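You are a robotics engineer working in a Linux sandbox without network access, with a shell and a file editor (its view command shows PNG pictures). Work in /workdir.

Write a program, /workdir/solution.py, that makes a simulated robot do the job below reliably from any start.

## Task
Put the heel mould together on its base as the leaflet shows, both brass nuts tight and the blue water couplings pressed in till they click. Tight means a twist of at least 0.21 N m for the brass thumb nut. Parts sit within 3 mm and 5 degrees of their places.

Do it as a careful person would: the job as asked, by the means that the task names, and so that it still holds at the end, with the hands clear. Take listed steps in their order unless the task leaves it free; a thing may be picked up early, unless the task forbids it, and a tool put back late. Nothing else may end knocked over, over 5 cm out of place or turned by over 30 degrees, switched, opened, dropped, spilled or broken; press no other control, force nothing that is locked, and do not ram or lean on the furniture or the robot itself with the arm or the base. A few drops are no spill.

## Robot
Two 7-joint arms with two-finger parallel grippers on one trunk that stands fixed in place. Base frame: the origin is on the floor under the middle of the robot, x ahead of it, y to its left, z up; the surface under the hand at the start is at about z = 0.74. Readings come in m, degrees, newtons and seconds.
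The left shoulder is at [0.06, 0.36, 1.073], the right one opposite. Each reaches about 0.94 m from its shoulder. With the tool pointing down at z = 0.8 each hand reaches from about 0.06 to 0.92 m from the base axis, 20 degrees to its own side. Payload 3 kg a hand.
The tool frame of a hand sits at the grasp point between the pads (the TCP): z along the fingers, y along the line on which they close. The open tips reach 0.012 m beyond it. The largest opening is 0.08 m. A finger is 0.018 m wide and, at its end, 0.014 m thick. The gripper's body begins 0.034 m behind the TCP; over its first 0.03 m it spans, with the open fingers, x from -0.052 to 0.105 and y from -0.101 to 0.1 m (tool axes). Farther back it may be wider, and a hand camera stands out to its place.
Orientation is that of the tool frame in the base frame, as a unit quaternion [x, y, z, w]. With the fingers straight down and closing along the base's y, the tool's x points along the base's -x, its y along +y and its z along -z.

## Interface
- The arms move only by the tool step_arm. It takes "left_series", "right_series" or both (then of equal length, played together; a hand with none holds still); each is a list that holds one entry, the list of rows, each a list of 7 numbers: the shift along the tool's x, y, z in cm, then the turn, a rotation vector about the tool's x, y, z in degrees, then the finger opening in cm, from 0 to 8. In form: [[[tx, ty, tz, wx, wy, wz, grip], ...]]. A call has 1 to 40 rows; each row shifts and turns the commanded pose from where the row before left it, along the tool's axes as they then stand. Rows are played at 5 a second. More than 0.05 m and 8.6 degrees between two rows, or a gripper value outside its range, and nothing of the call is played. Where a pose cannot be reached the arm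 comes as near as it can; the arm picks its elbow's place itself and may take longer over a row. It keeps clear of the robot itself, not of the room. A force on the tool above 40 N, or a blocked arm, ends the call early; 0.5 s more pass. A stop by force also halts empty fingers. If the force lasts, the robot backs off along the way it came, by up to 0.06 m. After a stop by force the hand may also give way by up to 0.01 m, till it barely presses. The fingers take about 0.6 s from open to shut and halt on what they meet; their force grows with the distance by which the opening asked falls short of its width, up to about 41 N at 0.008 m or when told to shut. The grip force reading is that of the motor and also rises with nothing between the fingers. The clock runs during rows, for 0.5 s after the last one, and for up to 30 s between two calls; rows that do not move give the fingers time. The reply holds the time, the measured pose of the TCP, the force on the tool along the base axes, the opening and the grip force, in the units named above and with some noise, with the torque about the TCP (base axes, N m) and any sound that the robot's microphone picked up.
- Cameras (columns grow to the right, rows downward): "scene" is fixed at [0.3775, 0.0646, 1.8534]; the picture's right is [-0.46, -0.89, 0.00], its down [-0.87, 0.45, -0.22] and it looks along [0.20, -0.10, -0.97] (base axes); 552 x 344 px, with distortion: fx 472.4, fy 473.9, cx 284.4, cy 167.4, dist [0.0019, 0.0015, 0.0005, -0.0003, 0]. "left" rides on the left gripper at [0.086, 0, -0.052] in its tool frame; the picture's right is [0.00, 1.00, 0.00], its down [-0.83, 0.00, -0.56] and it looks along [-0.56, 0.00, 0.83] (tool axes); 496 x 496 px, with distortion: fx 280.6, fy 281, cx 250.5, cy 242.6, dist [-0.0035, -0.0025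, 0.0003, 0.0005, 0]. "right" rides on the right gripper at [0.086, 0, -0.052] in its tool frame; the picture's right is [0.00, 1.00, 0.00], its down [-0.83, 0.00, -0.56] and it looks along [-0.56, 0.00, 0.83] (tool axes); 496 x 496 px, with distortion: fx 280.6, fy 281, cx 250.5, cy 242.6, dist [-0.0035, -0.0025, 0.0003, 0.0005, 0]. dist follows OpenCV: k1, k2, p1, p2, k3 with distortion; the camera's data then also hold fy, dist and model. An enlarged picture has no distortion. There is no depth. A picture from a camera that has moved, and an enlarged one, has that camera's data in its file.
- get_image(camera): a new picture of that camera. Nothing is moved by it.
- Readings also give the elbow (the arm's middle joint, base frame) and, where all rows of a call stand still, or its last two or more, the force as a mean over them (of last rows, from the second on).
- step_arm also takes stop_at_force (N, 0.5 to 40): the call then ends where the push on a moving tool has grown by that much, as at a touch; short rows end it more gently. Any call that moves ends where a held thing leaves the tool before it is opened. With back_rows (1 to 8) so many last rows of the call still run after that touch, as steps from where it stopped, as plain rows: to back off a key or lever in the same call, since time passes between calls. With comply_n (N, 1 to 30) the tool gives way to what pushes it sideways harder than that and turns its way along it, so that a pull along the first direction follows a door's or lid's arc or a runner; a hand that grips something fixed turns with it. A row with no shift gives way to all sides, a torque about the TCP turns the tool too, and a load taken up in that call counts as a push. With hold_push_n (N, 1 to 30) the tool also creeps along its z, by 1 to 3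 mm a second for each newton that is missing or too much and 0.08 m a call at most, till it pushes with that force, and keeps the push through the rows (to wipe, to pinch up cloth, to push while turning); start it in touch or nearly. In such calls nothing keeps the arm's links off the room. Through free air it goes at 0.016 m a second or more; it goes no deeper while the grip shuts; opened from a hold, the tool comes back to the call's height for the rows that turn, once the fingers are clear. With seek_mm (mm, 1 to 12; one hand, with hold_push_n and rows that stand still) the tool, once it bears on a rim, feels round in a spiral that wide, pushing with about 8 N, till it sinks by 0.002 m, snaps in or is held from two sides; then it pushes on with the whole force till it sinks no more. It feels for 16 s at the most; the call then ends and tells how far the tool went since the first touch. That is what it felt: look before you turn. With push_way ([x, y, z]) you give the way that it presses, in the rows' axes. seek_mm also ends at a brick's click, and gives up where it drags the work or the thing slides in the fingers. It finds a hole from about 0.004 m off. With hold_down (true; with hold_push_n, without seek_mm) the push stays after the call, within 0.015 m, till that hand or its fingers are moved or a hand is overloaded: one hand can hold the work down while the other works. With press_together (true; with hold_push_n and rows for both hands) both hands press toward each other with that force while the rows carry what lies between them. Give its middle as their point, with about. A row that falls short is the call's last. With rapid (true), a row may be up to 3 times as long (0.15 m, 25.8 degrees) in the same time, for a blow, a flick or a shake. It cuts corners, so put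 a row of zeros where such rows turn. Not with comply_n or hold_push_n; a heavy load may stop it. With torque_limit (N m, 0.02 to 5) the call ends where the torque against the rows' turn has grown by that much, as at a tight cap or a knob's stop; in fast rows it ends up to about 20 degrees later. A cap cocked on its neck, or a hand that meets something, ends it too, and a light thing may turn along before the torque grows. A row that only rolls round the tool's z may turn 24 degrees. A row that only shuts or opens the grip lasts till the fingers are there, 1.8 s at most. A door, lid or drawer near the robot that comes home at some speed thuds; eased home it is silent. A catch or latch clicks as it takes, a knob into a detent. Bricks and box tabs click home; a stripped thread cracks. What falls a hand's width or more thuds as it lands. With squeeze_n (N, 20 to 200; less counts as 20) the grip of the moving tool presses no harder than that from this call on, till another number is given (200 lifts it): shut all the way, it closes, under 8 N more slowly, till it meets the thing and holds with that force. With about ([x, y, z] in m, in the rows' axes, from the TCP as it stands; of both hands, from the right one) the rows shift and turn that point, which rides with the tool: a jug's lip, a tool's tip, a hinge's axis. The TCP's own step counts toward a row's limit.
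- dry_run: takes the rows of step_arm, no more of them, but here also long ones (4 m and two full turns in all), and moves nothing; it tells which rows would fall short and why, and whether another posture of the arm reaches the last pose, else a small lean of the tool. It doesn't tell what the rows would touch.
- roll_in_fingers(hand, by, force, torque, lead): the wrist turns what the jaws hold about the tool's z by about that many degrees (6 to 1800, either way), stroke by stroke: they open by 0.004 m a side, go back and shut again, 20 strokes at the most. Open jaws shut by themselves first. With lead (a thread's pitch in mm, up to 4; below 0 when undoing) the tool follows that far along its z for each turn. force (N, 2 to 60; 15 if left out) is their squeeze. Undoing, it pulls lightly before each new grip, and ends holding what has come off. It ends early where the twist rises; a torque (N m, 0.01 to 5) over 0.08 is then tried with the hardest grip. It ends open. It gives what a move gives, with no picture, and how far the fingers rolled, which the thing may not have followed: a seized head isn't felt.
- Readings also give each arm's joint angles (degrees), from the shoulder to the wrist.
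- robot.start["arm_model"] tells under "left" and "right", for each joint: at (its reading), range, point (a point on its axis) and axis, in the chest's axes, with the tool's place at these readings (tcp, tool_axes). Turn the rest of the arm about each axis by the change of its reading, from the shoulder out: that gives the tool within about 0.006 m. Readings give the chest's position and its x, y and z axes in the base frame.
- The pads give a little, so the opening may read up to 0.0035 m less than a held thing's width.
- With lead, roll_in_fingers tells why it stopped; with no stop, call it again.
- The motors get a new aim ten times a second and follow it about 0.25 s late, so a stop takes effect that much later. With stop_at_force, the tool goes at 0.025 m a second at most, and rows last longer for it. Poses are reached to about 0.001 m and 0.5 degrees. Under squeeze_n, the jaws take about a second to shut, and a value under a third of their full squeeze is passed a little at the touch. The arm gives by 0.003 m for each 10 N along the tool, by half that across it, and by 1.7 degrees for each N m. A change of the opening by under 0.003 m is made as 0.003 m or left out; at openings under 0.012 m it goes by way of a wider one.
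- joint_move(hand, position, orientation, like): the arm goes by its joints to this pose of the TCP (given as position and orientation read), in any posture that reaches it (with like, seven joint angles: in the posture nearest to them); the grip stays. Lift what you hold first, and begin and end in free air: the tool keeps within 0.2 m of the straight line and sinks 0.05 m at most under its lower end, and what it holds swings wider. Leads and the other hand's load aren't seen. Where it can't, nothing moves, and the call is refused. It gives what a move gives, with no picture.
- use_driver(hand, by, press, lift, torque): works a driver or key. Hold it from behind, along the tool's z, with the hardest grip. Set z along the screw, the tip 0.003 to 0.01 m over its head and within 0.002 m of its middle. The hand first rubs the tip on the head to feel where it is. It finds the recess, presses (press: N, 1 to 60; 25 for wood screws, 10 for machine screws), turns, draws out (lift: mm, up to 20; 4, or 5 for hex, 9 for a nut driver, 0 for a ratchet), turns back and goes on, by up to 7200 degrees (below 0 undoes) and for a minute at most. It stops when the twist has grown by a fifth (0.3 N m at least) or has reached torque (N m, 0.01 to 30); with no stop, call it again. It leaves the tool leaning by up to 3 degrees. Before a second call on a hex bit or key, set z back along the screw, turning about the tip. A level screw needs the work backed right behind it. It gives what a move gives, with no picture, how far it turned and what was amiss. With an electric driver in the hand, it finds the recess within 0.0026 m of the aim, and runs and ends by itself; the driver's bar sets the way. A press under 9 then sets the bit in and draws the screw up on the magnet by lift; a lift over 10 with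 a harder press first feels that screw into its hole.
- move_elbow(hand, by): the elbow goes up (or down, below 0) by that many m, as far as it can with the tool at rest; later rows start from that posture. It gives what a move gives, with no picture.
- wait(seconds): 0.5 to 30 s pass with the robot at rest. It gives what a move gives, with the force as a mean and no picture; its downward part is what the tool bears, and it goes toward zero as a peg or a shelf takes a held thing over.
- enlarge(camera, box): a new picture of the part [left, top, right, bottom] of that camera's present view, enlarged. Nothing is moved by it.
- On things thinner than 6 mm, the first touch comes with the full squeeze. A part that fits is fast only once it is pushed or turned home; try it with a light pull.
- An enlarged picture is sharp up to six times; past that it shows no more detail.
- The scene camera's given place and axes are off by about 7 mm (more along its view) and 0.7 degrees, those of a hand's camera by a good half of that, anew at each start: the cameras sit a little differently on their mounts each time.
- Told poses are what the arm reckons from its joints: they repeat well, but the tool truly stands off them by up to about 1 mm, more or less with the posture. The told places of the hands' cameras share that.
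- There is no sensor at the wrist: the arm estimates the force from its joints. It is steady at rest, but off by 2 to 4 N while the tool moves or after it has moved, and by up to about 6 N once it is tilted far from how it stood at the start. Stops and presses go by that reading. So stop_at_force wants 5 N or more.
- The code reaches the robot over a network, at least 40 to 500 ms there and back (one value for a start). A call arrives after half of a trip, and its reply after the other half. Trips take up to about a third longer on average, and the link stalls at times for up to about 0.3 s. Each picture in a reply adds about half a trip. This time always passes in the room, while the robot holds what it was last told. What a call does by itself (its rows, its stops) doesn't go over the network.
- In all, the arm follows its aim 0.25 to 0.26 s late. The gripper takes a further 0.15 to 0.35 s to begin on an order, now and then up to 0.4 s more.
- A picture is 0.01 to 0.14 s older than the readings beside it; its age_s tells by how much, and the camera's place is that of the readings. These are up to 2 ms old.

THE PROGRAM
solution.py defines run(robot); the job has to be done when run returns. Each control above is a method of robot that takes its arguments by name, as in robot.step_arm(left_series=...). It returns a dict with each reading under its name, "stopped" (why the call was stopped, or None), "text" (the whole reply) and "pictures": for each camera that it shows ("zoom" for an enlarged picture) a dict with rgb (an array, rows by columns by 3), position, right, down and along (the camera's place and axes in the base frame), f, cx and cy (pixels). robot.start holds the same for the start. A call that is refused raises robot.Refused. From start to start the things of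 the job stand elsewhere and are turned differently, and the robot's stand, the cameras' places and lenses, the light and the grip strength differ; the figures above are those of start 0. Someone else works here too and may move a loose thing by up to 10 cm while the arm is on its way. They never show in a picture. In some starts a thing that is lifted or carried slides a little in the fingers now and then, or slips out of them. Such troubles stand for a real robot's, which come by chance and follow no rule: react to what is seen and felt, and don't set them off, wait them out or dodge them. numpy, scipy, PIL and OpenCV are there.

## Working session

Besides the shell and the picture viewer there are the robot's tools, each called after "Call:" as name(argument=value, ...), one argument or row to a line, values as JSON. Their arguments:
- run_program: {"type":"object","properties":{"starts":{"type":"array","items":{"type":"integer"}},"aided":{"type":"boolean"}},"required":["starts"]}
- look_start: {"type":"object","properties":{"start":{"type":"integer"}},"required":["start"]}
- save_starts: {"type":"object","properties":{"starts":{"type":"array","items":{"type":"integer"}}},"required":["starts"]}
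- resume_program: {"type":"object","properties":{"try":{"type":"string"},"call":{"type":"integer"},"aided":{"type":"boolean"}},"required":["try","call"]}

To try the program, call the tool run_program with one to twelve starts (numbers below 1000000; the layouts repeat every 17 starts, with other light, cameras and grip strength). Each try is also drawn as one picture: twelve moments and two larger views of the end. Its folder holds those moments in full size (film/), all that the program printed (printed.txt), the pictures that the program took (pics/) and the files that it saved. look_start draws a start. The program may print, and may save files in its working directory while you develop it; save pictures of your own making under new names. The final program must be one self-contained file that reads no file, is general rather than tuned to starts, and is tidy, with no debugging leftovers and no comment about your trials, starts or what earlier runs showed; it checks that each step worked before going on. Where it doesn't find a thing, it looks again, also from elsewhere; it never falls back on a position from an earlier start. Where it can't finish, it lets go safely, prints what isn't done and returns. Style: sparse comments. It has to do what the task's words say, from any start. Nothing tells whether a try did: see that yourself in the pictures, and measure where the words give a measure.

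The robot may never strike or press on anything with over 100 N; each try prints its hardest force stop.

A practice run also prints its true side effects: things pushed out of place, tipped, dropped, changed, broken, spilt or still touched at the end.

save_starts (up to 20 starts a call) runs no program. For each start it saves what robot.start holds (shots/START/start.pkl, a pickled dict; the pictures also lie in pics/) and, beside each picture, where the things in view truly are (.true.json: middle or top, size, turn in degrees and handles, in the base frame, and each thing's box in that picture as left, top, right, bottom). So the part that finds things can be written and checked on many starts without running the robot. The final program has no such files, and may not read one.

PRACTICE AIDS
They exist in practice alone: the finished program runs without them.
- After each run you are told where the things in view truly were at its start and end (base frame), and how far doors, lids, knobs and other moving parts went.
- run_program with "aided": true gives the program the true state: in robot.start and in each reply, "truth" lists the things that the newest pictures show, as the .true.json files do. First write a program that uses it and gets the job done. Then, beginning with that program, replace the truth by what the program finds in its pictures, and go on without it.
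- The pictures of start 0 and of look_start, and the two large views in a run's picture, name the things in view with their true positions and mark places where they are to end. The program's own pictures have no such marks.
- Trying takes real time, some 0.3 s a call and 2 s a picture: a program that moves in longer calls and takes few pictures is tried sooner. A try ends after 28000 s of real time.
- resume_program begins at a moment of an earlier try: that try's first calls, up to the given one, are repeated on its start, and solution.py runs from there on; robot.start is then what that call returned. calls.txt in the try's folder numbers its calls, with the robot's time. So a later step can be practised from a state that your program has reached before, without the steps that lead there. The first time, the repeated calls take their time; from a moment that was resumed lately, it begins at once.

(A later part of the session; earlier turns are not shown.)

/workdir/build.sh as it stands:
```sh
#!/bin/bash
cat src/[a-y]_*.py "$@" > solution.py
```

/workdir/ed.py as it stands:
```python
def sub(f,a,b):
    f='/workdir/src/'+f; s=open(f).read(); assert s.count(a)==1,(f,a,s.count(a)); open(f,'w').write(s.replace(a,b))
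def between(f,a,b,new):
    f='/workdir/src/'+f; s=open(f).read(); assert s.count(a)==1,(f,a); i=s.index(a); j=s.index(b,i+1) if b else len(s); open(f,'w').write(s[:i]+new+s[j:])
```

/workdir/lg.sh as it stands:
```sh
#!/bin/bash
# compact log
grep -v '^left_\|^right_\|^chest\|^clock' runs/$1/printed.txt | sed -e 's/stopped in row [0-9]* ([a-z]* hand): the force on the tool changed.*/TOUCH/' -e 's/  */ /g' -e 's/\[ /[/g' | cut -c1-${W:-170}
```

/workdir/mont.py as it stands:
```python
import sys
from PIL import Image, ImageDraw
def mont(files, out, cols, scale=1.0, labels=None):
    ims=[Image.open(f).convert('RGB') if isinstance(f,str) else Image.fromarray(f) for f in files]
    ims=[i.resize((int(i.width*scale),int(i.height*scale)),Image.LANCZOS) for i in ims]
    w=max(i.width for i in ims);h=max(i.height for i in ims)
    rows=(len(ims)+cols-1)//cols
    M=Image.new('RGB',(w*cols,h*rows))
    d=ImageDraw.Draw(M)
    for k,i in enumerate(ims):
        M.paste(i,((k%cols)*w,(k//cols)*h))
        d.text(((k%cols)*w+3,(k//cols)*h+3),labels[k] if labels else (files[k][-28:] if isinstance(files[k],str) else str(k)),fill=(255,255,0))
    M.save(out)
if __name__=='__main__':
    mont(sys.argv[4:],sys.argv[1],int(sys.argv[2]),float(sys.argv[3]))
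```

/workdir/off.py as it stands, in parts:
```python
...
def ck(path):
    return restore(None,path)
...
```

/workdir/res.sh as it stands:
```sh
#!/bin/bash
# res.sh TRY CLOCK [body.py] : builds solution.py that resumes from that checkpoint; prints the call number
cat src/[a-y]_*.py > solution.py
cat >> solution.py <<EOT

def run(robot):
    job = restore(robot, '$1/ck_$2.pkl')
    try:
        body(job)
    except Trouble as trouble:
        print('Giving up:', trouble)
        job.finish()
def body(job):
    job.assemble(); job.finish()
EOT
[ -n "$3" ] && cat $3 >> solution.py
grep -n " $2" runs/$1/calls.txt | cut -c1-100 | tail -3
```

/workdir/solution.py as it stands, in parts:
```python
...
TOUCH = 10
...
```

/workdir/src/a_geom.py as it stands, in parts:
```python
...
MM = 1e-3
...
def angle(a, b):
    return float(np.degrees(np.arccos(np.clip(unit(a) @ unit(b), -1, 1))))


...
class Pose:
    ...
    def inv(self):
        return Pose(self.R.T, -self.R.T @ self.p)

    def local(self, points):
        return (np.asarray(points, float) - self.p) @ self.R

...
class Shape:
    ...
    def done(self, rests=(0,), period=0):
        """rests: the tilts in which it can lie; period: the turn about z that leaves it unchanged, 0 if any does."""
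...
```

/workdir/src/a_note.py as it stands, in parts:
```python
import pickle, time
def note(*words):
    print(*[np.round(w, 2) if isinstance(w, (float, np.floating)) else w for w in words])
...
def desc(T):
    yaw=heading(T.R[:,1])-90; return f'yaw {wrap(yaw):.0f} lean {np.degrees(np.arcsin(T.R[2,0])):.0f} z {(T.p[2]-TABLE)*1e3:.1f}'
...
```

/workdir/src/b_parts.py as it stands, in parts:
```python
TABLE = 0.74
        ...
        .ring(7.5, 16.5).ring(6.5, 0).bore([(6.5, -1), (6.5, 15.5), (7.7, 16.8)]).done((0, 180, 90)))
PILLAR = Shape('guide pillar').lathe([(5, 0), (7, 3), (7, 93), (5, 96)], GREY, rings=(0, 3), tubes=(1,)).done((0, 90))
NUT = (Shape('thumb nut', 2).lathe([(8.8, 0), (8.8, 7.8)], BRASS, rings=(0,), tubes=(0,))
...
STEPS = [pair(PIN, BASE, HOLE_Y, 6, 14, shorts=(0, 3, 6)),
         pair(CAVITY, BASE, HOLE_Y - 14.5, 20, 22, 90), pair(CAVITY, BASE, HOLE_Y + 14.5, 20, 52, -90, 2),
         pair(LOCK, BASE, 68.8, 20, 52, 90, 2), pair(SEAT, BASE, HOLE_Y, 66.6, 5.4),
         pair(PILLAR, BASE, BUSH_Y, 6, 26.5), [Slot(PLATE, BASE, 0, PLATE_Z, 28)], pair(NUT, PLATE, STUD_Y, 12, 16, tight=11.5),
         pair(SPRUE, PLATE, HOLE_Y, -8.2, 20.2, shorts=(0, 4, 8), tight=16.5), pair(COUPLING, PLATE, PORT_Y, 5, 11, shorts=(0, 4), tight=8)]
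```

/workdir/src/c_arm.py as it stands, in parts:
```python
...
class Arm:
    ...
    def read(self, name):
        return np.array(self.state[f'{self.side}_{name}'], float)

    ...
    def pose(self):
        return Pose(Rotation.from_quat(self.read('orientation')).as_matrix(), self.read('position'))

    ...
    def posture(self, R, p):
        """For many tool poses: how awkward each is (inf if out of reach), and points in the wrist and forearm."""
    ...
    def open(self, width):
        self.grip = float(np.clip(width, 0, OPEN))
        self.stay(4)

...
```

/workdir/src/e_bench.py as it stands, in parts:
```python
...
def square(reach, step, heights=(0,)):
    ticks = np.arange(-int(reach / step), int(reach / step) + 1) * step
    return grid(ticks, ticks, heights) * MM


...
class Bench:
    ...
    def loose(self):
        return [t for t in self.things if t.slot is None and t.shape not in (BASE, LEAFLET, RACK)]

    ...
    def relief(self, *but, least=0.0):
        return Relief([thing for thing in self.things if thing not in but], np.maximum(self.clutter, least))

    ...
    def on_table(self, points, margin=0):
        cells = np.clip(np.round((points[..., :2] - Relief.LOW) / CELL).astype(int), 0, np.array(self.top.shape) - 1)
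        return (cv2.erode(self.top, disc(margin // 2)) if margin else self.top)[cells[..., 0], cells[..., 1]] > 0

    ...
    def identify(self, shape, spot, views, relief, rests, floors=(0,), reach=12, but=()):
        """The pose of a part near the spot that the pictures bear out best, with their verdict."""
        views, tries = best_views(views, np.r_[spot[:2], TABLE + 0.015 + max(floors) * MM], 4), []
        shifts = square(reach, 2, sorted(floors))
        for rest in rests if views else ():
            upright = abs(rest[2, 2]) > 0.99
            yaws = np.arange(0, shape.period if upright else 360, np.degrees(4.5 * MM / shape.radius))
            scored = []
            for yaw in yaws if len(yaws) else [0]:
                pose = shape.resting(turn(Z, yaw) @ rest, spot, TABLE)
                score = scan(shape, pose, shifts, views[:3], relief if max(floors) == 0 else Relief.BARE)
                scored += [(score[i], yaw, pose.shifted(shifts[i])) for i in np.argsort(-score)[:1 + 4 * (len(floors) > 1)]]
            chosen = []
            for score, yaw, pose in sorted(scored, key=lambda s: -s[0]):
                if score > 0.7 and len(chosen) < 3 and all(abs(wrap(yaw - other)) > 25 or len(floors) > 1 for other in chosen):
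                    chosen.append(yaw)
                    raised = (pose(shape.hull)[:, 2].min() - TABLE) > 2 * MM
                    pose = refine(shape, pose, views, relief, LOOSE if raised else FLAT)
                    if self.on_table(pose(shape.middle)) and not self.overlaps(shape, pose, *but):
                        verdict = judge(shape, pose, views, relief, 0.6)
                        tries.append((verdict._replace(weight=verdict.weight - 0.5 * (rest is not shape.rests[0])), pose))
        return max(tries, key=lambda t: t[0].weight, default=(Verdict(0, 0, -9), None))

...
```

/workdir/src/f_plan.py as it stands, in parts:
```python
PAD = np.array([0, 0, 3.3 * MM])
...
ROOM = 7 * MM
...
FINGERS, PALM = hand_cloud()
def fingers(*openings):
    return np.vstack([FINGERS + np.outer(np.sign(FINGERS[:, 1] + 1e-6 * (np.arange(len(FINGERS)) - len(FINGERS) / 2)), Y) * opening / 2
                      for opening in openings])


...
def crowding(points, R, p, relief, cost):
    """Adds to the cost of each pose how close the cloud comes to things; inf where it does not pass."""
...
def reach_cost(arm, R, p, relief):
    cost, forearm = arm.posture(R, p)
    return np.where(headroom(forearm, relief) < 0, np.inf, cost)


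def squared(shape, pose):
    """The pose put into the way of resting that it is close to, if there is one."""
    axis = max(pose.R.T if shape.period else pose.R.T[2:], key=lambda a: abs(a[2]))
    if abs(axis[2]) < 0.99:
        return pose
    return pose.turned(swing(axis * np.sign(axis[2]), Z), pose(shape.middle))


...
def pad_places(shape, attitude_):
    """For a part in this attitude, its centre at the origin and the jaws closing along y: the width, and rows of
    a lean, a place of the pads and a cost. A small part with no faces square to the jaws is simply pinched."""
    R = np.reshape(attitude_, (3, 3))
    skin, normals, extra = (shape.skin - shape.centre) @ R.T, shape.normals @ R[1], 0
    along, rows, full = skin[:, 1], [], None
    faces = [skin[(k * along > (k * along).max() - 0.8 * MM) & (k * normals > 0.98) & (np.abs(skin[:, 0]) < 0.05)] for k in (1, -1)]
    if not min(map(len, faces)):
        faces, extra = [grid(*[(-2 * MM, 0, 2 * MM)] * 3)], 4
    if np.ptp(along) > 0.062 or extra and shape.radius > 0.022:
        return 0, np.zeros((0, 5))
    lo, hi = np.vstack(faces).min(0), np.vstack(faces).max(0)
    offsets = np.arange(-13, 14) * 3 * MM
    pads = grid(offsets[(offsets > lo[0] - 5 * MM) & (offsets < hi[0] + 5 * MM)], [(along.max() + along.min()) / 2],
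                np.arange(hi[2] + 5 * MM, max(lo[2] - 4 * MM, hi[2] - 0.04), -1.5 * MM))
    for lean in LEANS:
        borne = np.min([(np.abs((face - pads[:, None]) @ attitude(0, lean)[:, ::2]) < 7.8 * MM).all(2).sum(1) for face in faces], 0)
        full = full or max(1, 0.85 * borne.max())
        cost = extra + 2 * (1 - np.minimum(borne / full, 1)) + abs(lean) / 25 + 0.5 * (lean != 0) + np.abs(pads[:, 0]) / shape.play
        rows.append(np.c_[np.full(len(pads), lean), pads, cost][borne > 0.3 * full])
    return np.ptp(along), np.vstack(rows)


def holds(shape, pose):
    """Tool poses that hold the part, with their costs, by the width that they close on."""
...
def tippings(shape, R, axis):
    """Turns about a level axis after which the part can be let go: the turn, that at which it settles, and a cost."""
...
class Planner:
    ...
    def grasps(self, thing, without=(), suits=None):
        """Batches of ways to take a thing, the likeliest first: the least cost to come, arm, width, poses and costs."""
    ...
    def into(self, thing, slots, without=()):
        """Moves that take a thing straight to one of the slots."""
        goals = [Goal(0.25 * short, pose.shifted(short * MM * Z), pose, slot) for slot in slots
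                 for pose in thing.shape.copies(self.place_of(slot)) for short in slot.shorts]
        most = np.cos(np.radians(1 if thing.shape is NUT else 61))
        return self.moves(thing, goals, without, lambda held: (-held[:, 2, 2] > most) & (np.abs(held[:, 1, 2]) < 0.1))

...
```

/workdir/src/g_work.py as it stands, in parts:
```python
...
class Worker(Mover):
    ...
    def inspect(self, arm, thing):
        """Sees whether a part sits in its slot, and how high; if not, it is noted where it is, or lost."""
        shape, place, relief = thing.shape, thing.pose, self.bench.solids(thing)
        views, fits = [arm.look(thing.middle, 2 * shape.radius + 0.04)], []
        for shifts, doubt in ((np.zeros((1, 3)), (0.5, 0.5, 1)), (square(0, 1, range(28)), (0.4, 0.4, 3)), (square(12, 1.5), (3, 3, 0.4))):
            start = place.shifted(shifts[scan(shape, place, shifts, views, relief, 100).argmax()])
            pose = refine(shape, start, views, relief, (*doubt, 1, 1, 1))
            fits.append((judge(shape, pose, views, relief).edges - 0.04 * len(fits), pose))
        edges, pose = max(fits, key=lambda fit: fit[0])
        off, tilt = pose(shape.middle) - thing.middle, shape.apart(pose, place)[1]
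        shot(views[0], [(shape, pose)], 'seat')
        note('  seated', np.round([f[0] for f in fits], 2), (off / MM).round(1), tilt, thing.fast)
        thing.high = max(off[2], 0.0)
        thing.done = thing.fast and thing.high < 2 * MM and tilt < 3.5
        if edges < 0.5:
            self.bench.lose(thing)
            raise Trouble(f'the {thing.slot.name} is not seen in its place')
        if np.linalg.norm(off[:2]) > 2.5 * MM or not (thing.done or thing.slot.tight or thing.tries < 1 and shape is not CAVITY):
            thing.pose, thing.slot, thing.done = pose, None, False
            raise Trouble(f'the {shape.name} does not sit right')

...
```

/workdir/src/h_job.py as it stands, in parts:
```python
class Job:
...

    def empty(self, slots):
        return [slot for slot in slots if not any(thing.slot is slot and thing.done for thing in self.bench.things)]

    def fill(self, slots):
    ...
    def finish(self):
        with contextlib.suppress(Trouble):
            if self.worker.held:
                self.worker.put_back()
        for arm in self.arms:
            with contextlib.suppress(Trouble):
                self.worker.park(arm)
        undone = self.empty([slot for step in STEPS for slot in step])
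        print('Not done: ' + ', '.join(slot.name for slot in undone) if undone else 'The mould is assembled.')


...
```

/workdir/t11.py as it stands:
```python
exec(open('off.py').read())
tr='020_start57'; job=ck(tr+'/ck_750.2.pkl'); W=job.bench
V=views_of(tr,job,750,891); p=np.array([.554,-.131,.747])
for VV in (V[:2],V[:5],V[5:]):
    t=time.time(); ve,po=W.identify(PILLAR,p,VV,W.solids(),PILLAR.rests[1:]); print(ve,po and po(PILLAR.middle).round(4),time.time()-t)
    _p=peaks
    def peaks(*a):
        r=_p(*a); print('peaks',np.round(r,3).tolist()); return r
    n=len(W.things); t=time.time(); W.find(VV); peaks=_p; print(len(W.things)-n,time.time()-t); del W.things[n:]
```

```bash
cd /workdir && python3 - <<'E'
from ed import *
sub('b_parts.py',"rings=(0, 3), tubes=(1,)).done((0, 90))","rings=(0, 3), tubes=(1,)).done((90, 0))")
sub('e_bench.py',"        shifts = square(reach, 2, sorted(floors))\n","        shifts = square(reach * max(1, shape.radius / 0.025), 2, sorted(floors))\n")
sub('h_job.py','''    def empty(self, slots):
        return [slot for slot in slots if not any(thing.slot is slot and thing.done for thing in self.bench.things)]
''','''    def empty(self, slots, tries=3):
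        """The slots that are not done, but for those whose part has been given so many tries to make it fast."""
        filled = [thing.slot for thing in self.bench.things if thing.done or thing.tries >= tries]
        return [slot for slot in slots if slot not in filled]
''')
sub('h_job.py',"for step in STEPS for slot in step])\n","for step in STEPS for slot in step], np.inf)\n")
sub('g_work.py',"thing.pose, thing.slot, thing.done = pose, None, False","thing.pose, thing.slot, thing.done, thing.tries = pose, None, False, 0")
E
python3 t11.py | grep -v 'pillar?\|peaks'; ./res.sh 020_start57 750.2
```

```text
Verdict(edges=0, colours=0, weight=-9) None 0.0727851390838623
  no guide pillar [0.3011 0.3658 0.7471] 90 0.45 0.8 1.92 0.0 False
  no guide pillar [ 0.5535 -0.1321  0.7469] 89 0.36 0.83 1.68 0.0 False
  no guide pillar [ 0.5535 -0.1321  0.7469] 89 0.36 0.83 1.68 0.0 False
  no guide pillar [0.6868 0.3622 0.747 ] 89 0.15 0.73 -2.41 0.34 False
  no guide pillar [0.6739 0.1153 0.806 ] 0 0.64 0.5 1.66 0.45 True
  no guide pillar [ 0.6038 -0.1234  0.788 ] 0 0.26 0.96 0.7 0.2 True
  no guide pillar [0.6836 0.1496 0.806 ] 0 0.56 0.5 0.41 0.42 True
0 5.407185792922974
Verdict(edges=0, colours=0, weight=-9) None 0.007166624069213867
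  no guide pillar [0.3011 0.3658 0.7471] 90 0.45 0.8 1.92 0.0 False
  no guide pillar [ 0.5535 -0.1321  0.7469] 89 0.36 0.83 1.68 0.0 False
  no guide pillar [ 0.5535 -0.1321  0.7469] 89 0.36 0.83 1.68 0.0 False
  no guide pillar [0.7369 0.1505 0.788 ] 0 0.42 0.5 -0.78 0.0 True
0 4.072711944580078
Verdict(edges=0, colours=0, weight=-9) None 0.08846831321716309
found guide pillar [ 0.555  -0.1348  0.7466] 89 0.66 0.82 6.02 0.0 False
  no guide pillar [ 0.5885 -0.4496  0.7471] 89 0.32 0.5 -1.68 0.19 False
1 1.84519624710083
430:430 750.2 s step_arm
```

```bash
cd /workdir && python3 - <<'E'
from ed import *
sub('e_bench.py',"if self.on_table(pose(shape.middle)) and not","if self.on_table(pose(shape.middle), 8) and not")
E
./res.sh 020_start57 750.2; sed -n '428,432p' runs/020_start57/calls.txt
```

```text
430:430 750.2 s step_arm
428 747.0 s step_arm
429 747.2 s dry_run
430 750.2 s step_arm
431 751.2 s step_arm
432 751.4 s dry_run
```

Call:
resume_program(
  try="020_start57",
  call=430,
)

```text
start 57: the program ran to its end; ended at 1324 s after 331 calls; force stops 0; side effects: none; picture: runs/023_start57/film.png
truly, at the start (base frame, m): mould cover plate middle [0.8, -0.053, 0.748], turned -91.0 degrees; core pin middle [0.575, 0.019, 0.758], turned -110.0 degrees; cavity block middle [0.524, -0.078, 0.766], turned -81.0 degrees; cavity block middle [0.606, 0.18, 0.766], turned -57.0 degrees; brass locking block middle [0.483, 0.133, 0.761], turned 115.0 degrees; seat core middle [0.486, 0.258, 0.748], turned -97.0 degrees; guide pillar middle [0.875, 0.269, 0.792], turned -89.0 degrees; copper sprue bush middle [0.801, 0.24, 0.762], turned -103.0 degrees; core pin middle [0.512, -0.032, 0.758], turned 4.0 degrees; cavity block middle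 [0.61, -0.278, 0.766], turned -99.0 degrees; cavity block middle [0.724, -0.178, 0.766], turned 105.0 degrees; brass locking block middle [0.74, -0.003, 0.761], turned 175.0 degrees; seat core middle [0.614, -0.192, 0.748], turned 121.0 degrees; guide pillar middle [0.815, -0.291, 0.792], turned -101.0 degrees; copper sprue bush middle [0.6, -0.065, 0.756], turned 31.0 degrees; brass thumb nut middle [0.459, 0.059, 0.749], turned -43.0 degrees
truly, at the end (base frame, m): mould cover plate middle [0.326, -0.004, 0.748], turned 89.0 degrees; core pin middle [0.685, 0.037, 0.764], turned -111.0 degrees; cavity block middle [0.685, -0.012, 0.786], turned 90.0 degrees; cavity block middle [0.685, 0.052, 0.786], turned 90.0 degrees; brass locking block middle [0.685, 0.074, 0.781], turned 90.0 degrees; seat core middle [0.685, 0.037, 0.815], turned -24.0 degrees; guide pillar middle [0.685, 0.101, 0.794], turned -162.0 degrees; copper sprue bush middle [0.802, 0.179, 0.756], turned 106.0 degrees; core pin middle [0.685, -0.027, 0.764], turned -88.0 degrees; cavity block middle [0.685, -0.041, 0.786], turned -90.0 degrees; brass locking block middle [0.685, -0.063, 0.781], turned -90.0 degrees; guide pillar middle [0.471, -0.087, 0.747], turned -90.0 degrees; copper sprue bush middle [0.6, -0.065, 0.756], turned 31.0 degrees; brass thumb nut middle [0.459, 0.059, 0.749], turned -43.0 degrees; water coupling middle [0.474, 0.193, 0.748], turned 107.0 degrees; brass thumb nut middle [0.543, -0.304, 0.749], turned -164.0 degrees
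76 5.81 1.51 0.14
  identify 0.66 0.74 5.27
  lower [ 0.4 -0.1 -0. ] [-1.3  0.2 -0.5] None 
  shut 13.1 14.0 43.6
  lower [ 0.4 -0.1  0. ] [-3.5 -1.1  0.8] None 
  s027  confirm 0.7 0.75 6.0 2.33 0.27
  identify 0.7 0.75 6.04
CK ck_1178.3.pkl real 874
== guide pillar [ 0.472 -0.088  0.747] to [ 0.518 -0.087  0.747] right 1.41 yaw 1 lean 15 z 15.3 > yaw 1 lean 15 z 15.3 clock 1178.3
  s028  confirm 0.7 0.76 6.13 2.38 0.15
  identify 0.72 0.75 6.29
  lower [ 0.6 -0.4 -0. ] [-1.4  0.  -0.2] None 
  shut 13.1 14.0 44.0
  lower [-0.  -0.2  0.4] [-0.7  1.6  1.3] None 
  s029  confirm 0.71 0.75 6.12 1.77 0.2
  identify 0.71 0.76 6.19
CK ck_1206.3.pkl real 898
== guide pillar [ 0.472 -0.088  0.747] to [ 0.518 -0.087  0.747] right 1.41 yaw 1 lean 15 z 15.3 > yaw 1 lean 15 z 15.3 clock 1206.3
  s030  confirm 0.72 0.77 6.55 0.25 0.06
  identify 0.73 0.77 6.59
  lower [ 0.2 -0.1  0.1] [-1.3 -1.3 -1. ] None 
  shut 13.1 14.0 43.7
  lower [0.2 0.2 0.3] [-2.8 -0.1  0.1] None 
  s031  confirm 0.68 0.74 5.6 0.47 0.3
  identify 0.68 0.75 5.71
CK ck_1234.3.pkl real 920
== guide pillar [ 0.47  -0.088  0.747] to [ 0.518 -0.087  0.747] right 1.41 yaw 1 lean 15 z 15.3 > yaw 1 lean 15 z 15.3 clock 1234.3
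  s032  confirm 0.71 0.76 6.29 0.22 0.0
  identify 0.71 0.76 6.31
  lower [0.2 0.3 0.4] [-1.7 -2.9 -0.4] None 
  shut 13.1 14.0 44.8
  lower [-0.3  0.2 -0.1] [-1.3  0.7  0.7] None 
  s033  confirm 0.73 0.75 6.52 2.68 0.36
  identify 0.74 0.75 6.65
CK ck_1262.2.pkl real 940
== guide pillar [ 0.468 -0.09   0.747] to [ 0.518 -0.088  0.747] right 1.41 yaw 0 lean 15 z 15.3 > yaw 0 lean 15 z 15.3 clock 1262.2
  s034  confirm 0.65 0.76 5.39 2.39 0.02
  identify 0.71 0.76 6.19
  lower [-0.1 -0.3  0.1] [-1.8  0.3 -0.5] None 
  shut 13.1 14.0 43.8
  lower [ 0.1 -0.   0.1] [-0.3 -1.1 -1.3] None 
  s035  confirm 0.74 0.77 6.71 0.18 0.08
  identify 0.74 0.77 6.74
CK ck_1289.6.pkl real 960
== guide pillar [ 0.47  -0.088  0.747] to [ 0.518 -0.088  0.747] right 1.41 yaw 0 lean 15 z 15.3 > yaw 0 lean 15 z 15.3 clock 1289.6
  s036  confirm 0.69 0.73 5.67 1.63 0.07
  identify 0.68 0.73 5.53
  lower [0.  0.  0.2] [-1.8 -2.2  0.6] None 
  shut 13.1 14.0 43.9
  lower [0.4 0.3 0.1] [-1.3  0.5  1.6] None 
  s037  confirm 0.7 0.74 5.82 1.86 0.09
  identify 0.7 0.74 5.88
CK ck_1318.1.pkl real 981
Giving up: too many tries
Not done: guide pillar at -96 mm, cover plate, thumb nut at +128 mm, thumb nut at -128 mm, sprue bush at +32 mm, sprue bush at -32 mm, water coupling at +64 mm, water coupling at -64 mm
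```

```bash
cd /workdir && W=150 ./lg.sh 023_start57 | grep -v 'confirm\|identify\|lower\|shut\|pillar?' | head -30; cat > t11.py <<'E'
exec(open('off.py').read())
job=ck('023_start57/ck_1318.1.pkl'); W=job.bench; P=job.planner
t=[x for x in W.loose() if x.shape is PILLAR][0]; slots=job.empty(STEPS[5]); print(t.middle,t.pose.R[:,2],[s.name for s in slots])
for width,(R,p,c) in holds(PILLAR,squared(PILLAR,t.pose)).items(): print(width,len(R),c.min())
t0=time.time(); print(len(P.into(t,slots)),time.time()-t0)
suits=lambda held: (-held[:, 2, 2] > np.cos(np.radians(61))) & (np.abs(held[:, 1, 2]) < 0.1)
for b in P.grasps(t,(),suits):
    if len(b[3]): print(round(b[0],1),b[1].side,len(b[3]),sorted(set((int(round(np.degrees(np.arcsin(R[2,0])))),int(round(t.pose.local(p+R@PAD)[2]*1e3))) for R,p in zip(b[3],b[4])))[-8:])
print([ (a,b,c) for a,b,c in tippings(PILLAR,t.pose.R,np.cross(Z,t.pose.R[:,2]))])
E
python3 t11.py
```

```text
 no guide pillar [0.5536 -0.1323 0.7469] 89 0.35 0.85 1.68 0.0 False
 no guide pillar [0.5536 -0.1323 0.7469] 89 0.35 0.85 1.68 0.0 False
 no guide pillar [0.6738 0.1136 0.809 ] 0 0.63 0.5 1.32 0.43 True
 no guide pillar [0.6837 0.1495 0.806 ] 0 0.52 0.5 0.09 0.42 True
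 no guide pillar [0.6019 -0.1237 0.788 ] 0 0.18 0.96 -0.39 0.2 True
hunch guide pillar [0.554 -0.132 0.747]
found guide pillar [0.5537 -0.1321 0.7469] 90 0.7 0.94 7.68 0.0 False
CK ck_783.2.pkl real 554
== guide pillar [0.875 0.269 0.792] to guide pillar at +96 mm left 1.32 yaw -180 lean 15 z 93.6 > yaw -46 lean 15 z 95.4 clock 783.2
 STOP stopped in row 8 (left hand): the held thing left the tool; the commanded pose is now the measured one 0.0 [0.874 0.268 0.863] 
Retrying: the guide pillar slipped out
CK ck_811.1.pkl real 573
gone sprue bush [0.801 0.24 0.762] 0.07 0.01 -9.86
found sprue bush [0.8018 0.179 0.7568] 179 0.8 0.73 6.23 0.0 True
CK ck_822.2.pkl real 584
== guide pillar [0.875 0.268 0.793] to guide pillar at +96 mm left 1.41 yaw 0 lean -15 z 94.3 > yaw -76 lean -15 z 95.4 clock 822.2
 s003 in hand 0.83 [0.1 -0.2 0.3] [0.1 -0.1 -0. ]
 s004 host 0.78 [0.8 0.4 -0.1]
 s005 seated [0.76 0.68 0.73] [0.8 0.2 0.3] 0.1 True
CK ck_860.3.pkl real 617
== guide pillar [0.554 -0.132 0.747] to [0.516 -0.073 0.747] right 1.32 yaw -27 lean 8 z 15.2 > yaw 18 lean 8 z 15.3 clock 860.3
CK ck_896.5.pkl real 649
== guide pillar [0.471 -0.088 0.747] to [0.518 -0.085 0.747] right 1.41 yaw 18 lean 15 z 15.3 > yaw 3 lean 15 z 15.3 clock 896.5
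CK ck_924.7.pkl real 676
== guide pillar [0.468 -0.088 0.747] to [0.518 -0.085 0.747] right 1.41 yaw 3 lean 15 z 15.3 > yaw 3 lean 15 z 15.3 clock 924.7
CK ck_953.2.pkl real 701
== guide pillar [0.468 -0.088 0.747] to [0.518 -0.085 0.747] right 1.41 yaw 3 lean 15 z 15.3 > yaw 3 lean 15 z 15.3 clock 953.2
CK ck_981.0.pkl real 723
== guide pillar [0.468 -0.089 0.747] to [0.518 -0.085 0.747] right 1.41 yaw 3 lean 15 z 15.3 > yaw 3 lean 15 z 15.3 clock 981.0
CK ck_1009.2.pkl real 746
[ 0.47186105 -0.08791982  0.74710822] [-0.99997133 -0.00749253 -0.00109394] ['guide pillar at -96 mm']
0.014 9450 0.0
0 0.09175944328308105
[(np.int64(-90), np.int64(-90), np.float64(4.0)), (np.int64(90), np.int64(90), np.float64(4.0))]
```

```bash
cd /workdir && cat > t11.py <<'E'
exec(open('off.py').read())
job=ck('023_start57/ck_1318.1.pkl'); W=job.bench; P=job.planner
t=[x for x in W.loose() if x.shape is PILLAR][0]; slots=job.empty(STEPS[5])
suits=lambda held: (-held[:, 2, 2] > np.cos(np.radians(61))) & (np.abs(held[:, 1, 2]) < 0.1)
(width,(R,p,c)),=holds(PILLAR,t.pose).items(); k=suits(np.swapaxes(R,1,2)@t.pose.R); R,p,c=R[k],p[k],c[k]; print(k.sum())
inc,aro=W.relief(),W.relief(t)
lean=np.round(np.degrees(np.arcsin(R[:,2,0])))
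for a in job.arms:
    r=reach_cost(a,R,p,inc); r0=a.posture(R,p)[0]; f=crowding(fingers(width+ROOM,width),R,p,aro,c); g=crowding(PALM,R,p,inc,c)
    for l in np.unique(lean):
        m=lean==l; print(a.side,l,m.sum(),'posture',(r0[m]<99).sum(),'head',(r[m]<99).sum(),'fingers',(f[m]<99).sum(),'palm',(g[m]<99).sum(),'both',((f+g)[m]<99).sum(),'z',((p[m,2]-TABLE)*1e3).min().round(1),((p[m,2]-TABLE)*1e3).max().round(1))
    break
E
python3 t11.py
```

```text
3024
left -60.0 189 posture 0 head 0 fingers 0 palm 0 both 0 z 4.8 13.8
left -55.0 189 posture 0 head 0 fingers 0 palm 0 both 0 z 5.0 14.0
left -50.0 189 posture 0 head 0 fingers 0 palm 0 both 0 z 5.3 14.3
left -46.0 189 posture 0 head 0 fingers 0 palm 0 both 0 z 5.4 14.4
left -43.0 189 posture 0 head 0 fingers 0 palm 0 both 0 z 5.6 14.6
left -40.0 189 posture 0 head 0 fingers 0 palm 0 both 0 z 5.7 14.7
left -35.0 189 posture 0 head 0 fingers 0 palm 0 both 0 z 5.9 14.9
left -30.0 189 posture 0 head 0 fingers 0 palm 37 both 0 z 6.0 15.0
left 30.0 189 posture 189 head 189 fingers 0 palm 189 both 0 z 6.0 15.0
left 35.0 189 posture 189 head 189 fingers 0 palm 158 both 0 z 5.9 14.9
left 40.0 189 posture 189 head 189 fingers 0 palm 125 both 0 z 5.7 14.7
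left 43.0 189 posture 189 head 189 fingers 0 palm 105 both 0 z 5.6 14.6
left 46.0 189 posture 189 head 189 fingers 0 palm 52 both 0 z 5.4 14.4
left 50.0 189 posture 189 head 189 fingers 0 palm 0 both 0 z 5.3 14.3
left 55.0 189 posture 189 head 189 fingers 0 palm 0 both 0 z 5.0 14.0
left 60.0 189 posture 189 head 189 fingers 0 palm 0 both 0 z 4.8 13.8
```

```bash
cd /workdir && python3 - <<'E'
from ed import *
sub('f_plan.py',"np.arange(hi[2] + 5 * MM, max(","np.arange(hi[2] + 8 * MM, max(")
E
cat > t11.py <<'E'
exec(open('off.py').read())
for c in ('1318.1','860.3'):
    job=ck(f'023_start57/ck_{c}.pkl'); W=job.bench; P=job.planner
    t=[x for x in W.loose() if x.shape is PILLAR][0]; slots=job.empty(STEPS[5])
    for f in (P.into,P.by_way_of_table):
        t0=time.time(); M=f(t,slots)
        for m in M[:2]: g=m.goal; print(f.__name__,m.arm.side,round(m.cost,1),desc(m.grasp),(t.pose.local(m.grasp(PAD))/MM).round(),'>',desc(g.pose@squared(t.shape,t.pose).inv()@m.grasp),int(angle(g.settled.R[:,2],Z)),round(time.time()-t0,1))
E
python3 t11.py
```

```text
into left 10.1 yaw -180 lean 40 z 16.2 [-7. -0. 75.] > yaw -60 lean -50 z 83.1 0 0.3
into left 10.2 yaw -180 lean 50 z 17.3 [-8. -0. 72.] > yaw -120 lean -40 z 80.5 0 0.3
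by_way_of_table right 1.4 yaw 0 lean 15 z 15.3 [-5. -0. 48.] > yaw 0 lean 15 z 15.4 90 1.3
by_way_of_table right 1.4 yaw 0 lean 15 z 15.3 [-5. -0. 48.] > yaw -30 lean 15 z 15.4 90 1.3
into left 10.8 yaw 153 lean 50 z 17.0 [-8. -0. 72.] > yaw -120 lean -40 z 80.5 0 0.2
into left 11.1 yaw 153 lean 50 z 17.0 [-8. -0. 72.] > yaw -60 lean -40 z 80.5 0 0.2
by_way_of_table right 1.3 yaw -27 lean 8 z 16.7 [-6. -0. 48.] > yaw 18 lean 8 z 16.8 90 1.4
by_way_of_table right 1.3 yaw -27 lean 8 z 16.7 [-6. -0. 48.] > yaw 33 lean 8 z 16.8 90 1.4
```

```bash
cd /workdir && python3 - <<'E'
from ed import *
sub('a_note.py',"def note(*words):","""import builtins, os
def print(*words,file=None,**kw):
    if file or os.getcwd()=='/workdir': return builtins.print(*words,file=file,**kw)
    with open('log.txt','a') as f: builtins.print(*words,file=f,**kw)
    if words and str(words[0]).startswith(('Giving','Not done','The mould')): builtins.print(*words,**kw)
def note(*words):""")
E
cat > lg.sh <<'E'
#!/bin/bash
# compact log
f=runs/$1/log.txt; [ -f $f ] || f=runs/$1/printed.txt
grep -v '^left_\|^right_\|^chest\|^clock' $f | sed -e 's/stopped in row [0-9]* ([a-z]* hand): the force on the tool changed.*/TOUCH/' -e 's/stopped in row [0-9]* ([a-z]* hand): the held thing left the tool; the commanded pose is now the measured one/SLIP/' -e 's/the twist at the wrist rose to the torque asked for/TWIST/' -e 's/  */ /g' -e 's/\[ /[/g' | cut -c1-${W:-170}
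E
cat > sm.sh <<'E'
#!/bin/bash
# summary of unusual events
for d in "$@"; do echo "--- $d L$(( ${d#*start} % 17 )) grip $(./lg.sh $d | grep -m1 ' shut' | awk '{print $4}') moves $(./lg.sh $d | grep -c '^==') $(./lg.sh $d | grep CK | tail -1)"
W=${W:-150} ./lg.sh $d | awk '/^==/{h=$0; s=0; if ($0 !~ /secure/) next; print h; s=1; next} /Retry|STOP|Giving|Not done|gone|hunch|Trace|Error|dry/{if(!s&&h){sub(/ yaw.*clock/," clock",h); print h}; s=1; print "    " substr($0,1,130)}' | uniq | head -${N:-24}; done
E
./build.sh; python3 -c "import ast;ast.parse(open('solution.py').read())"
```

```text
(no output)
```

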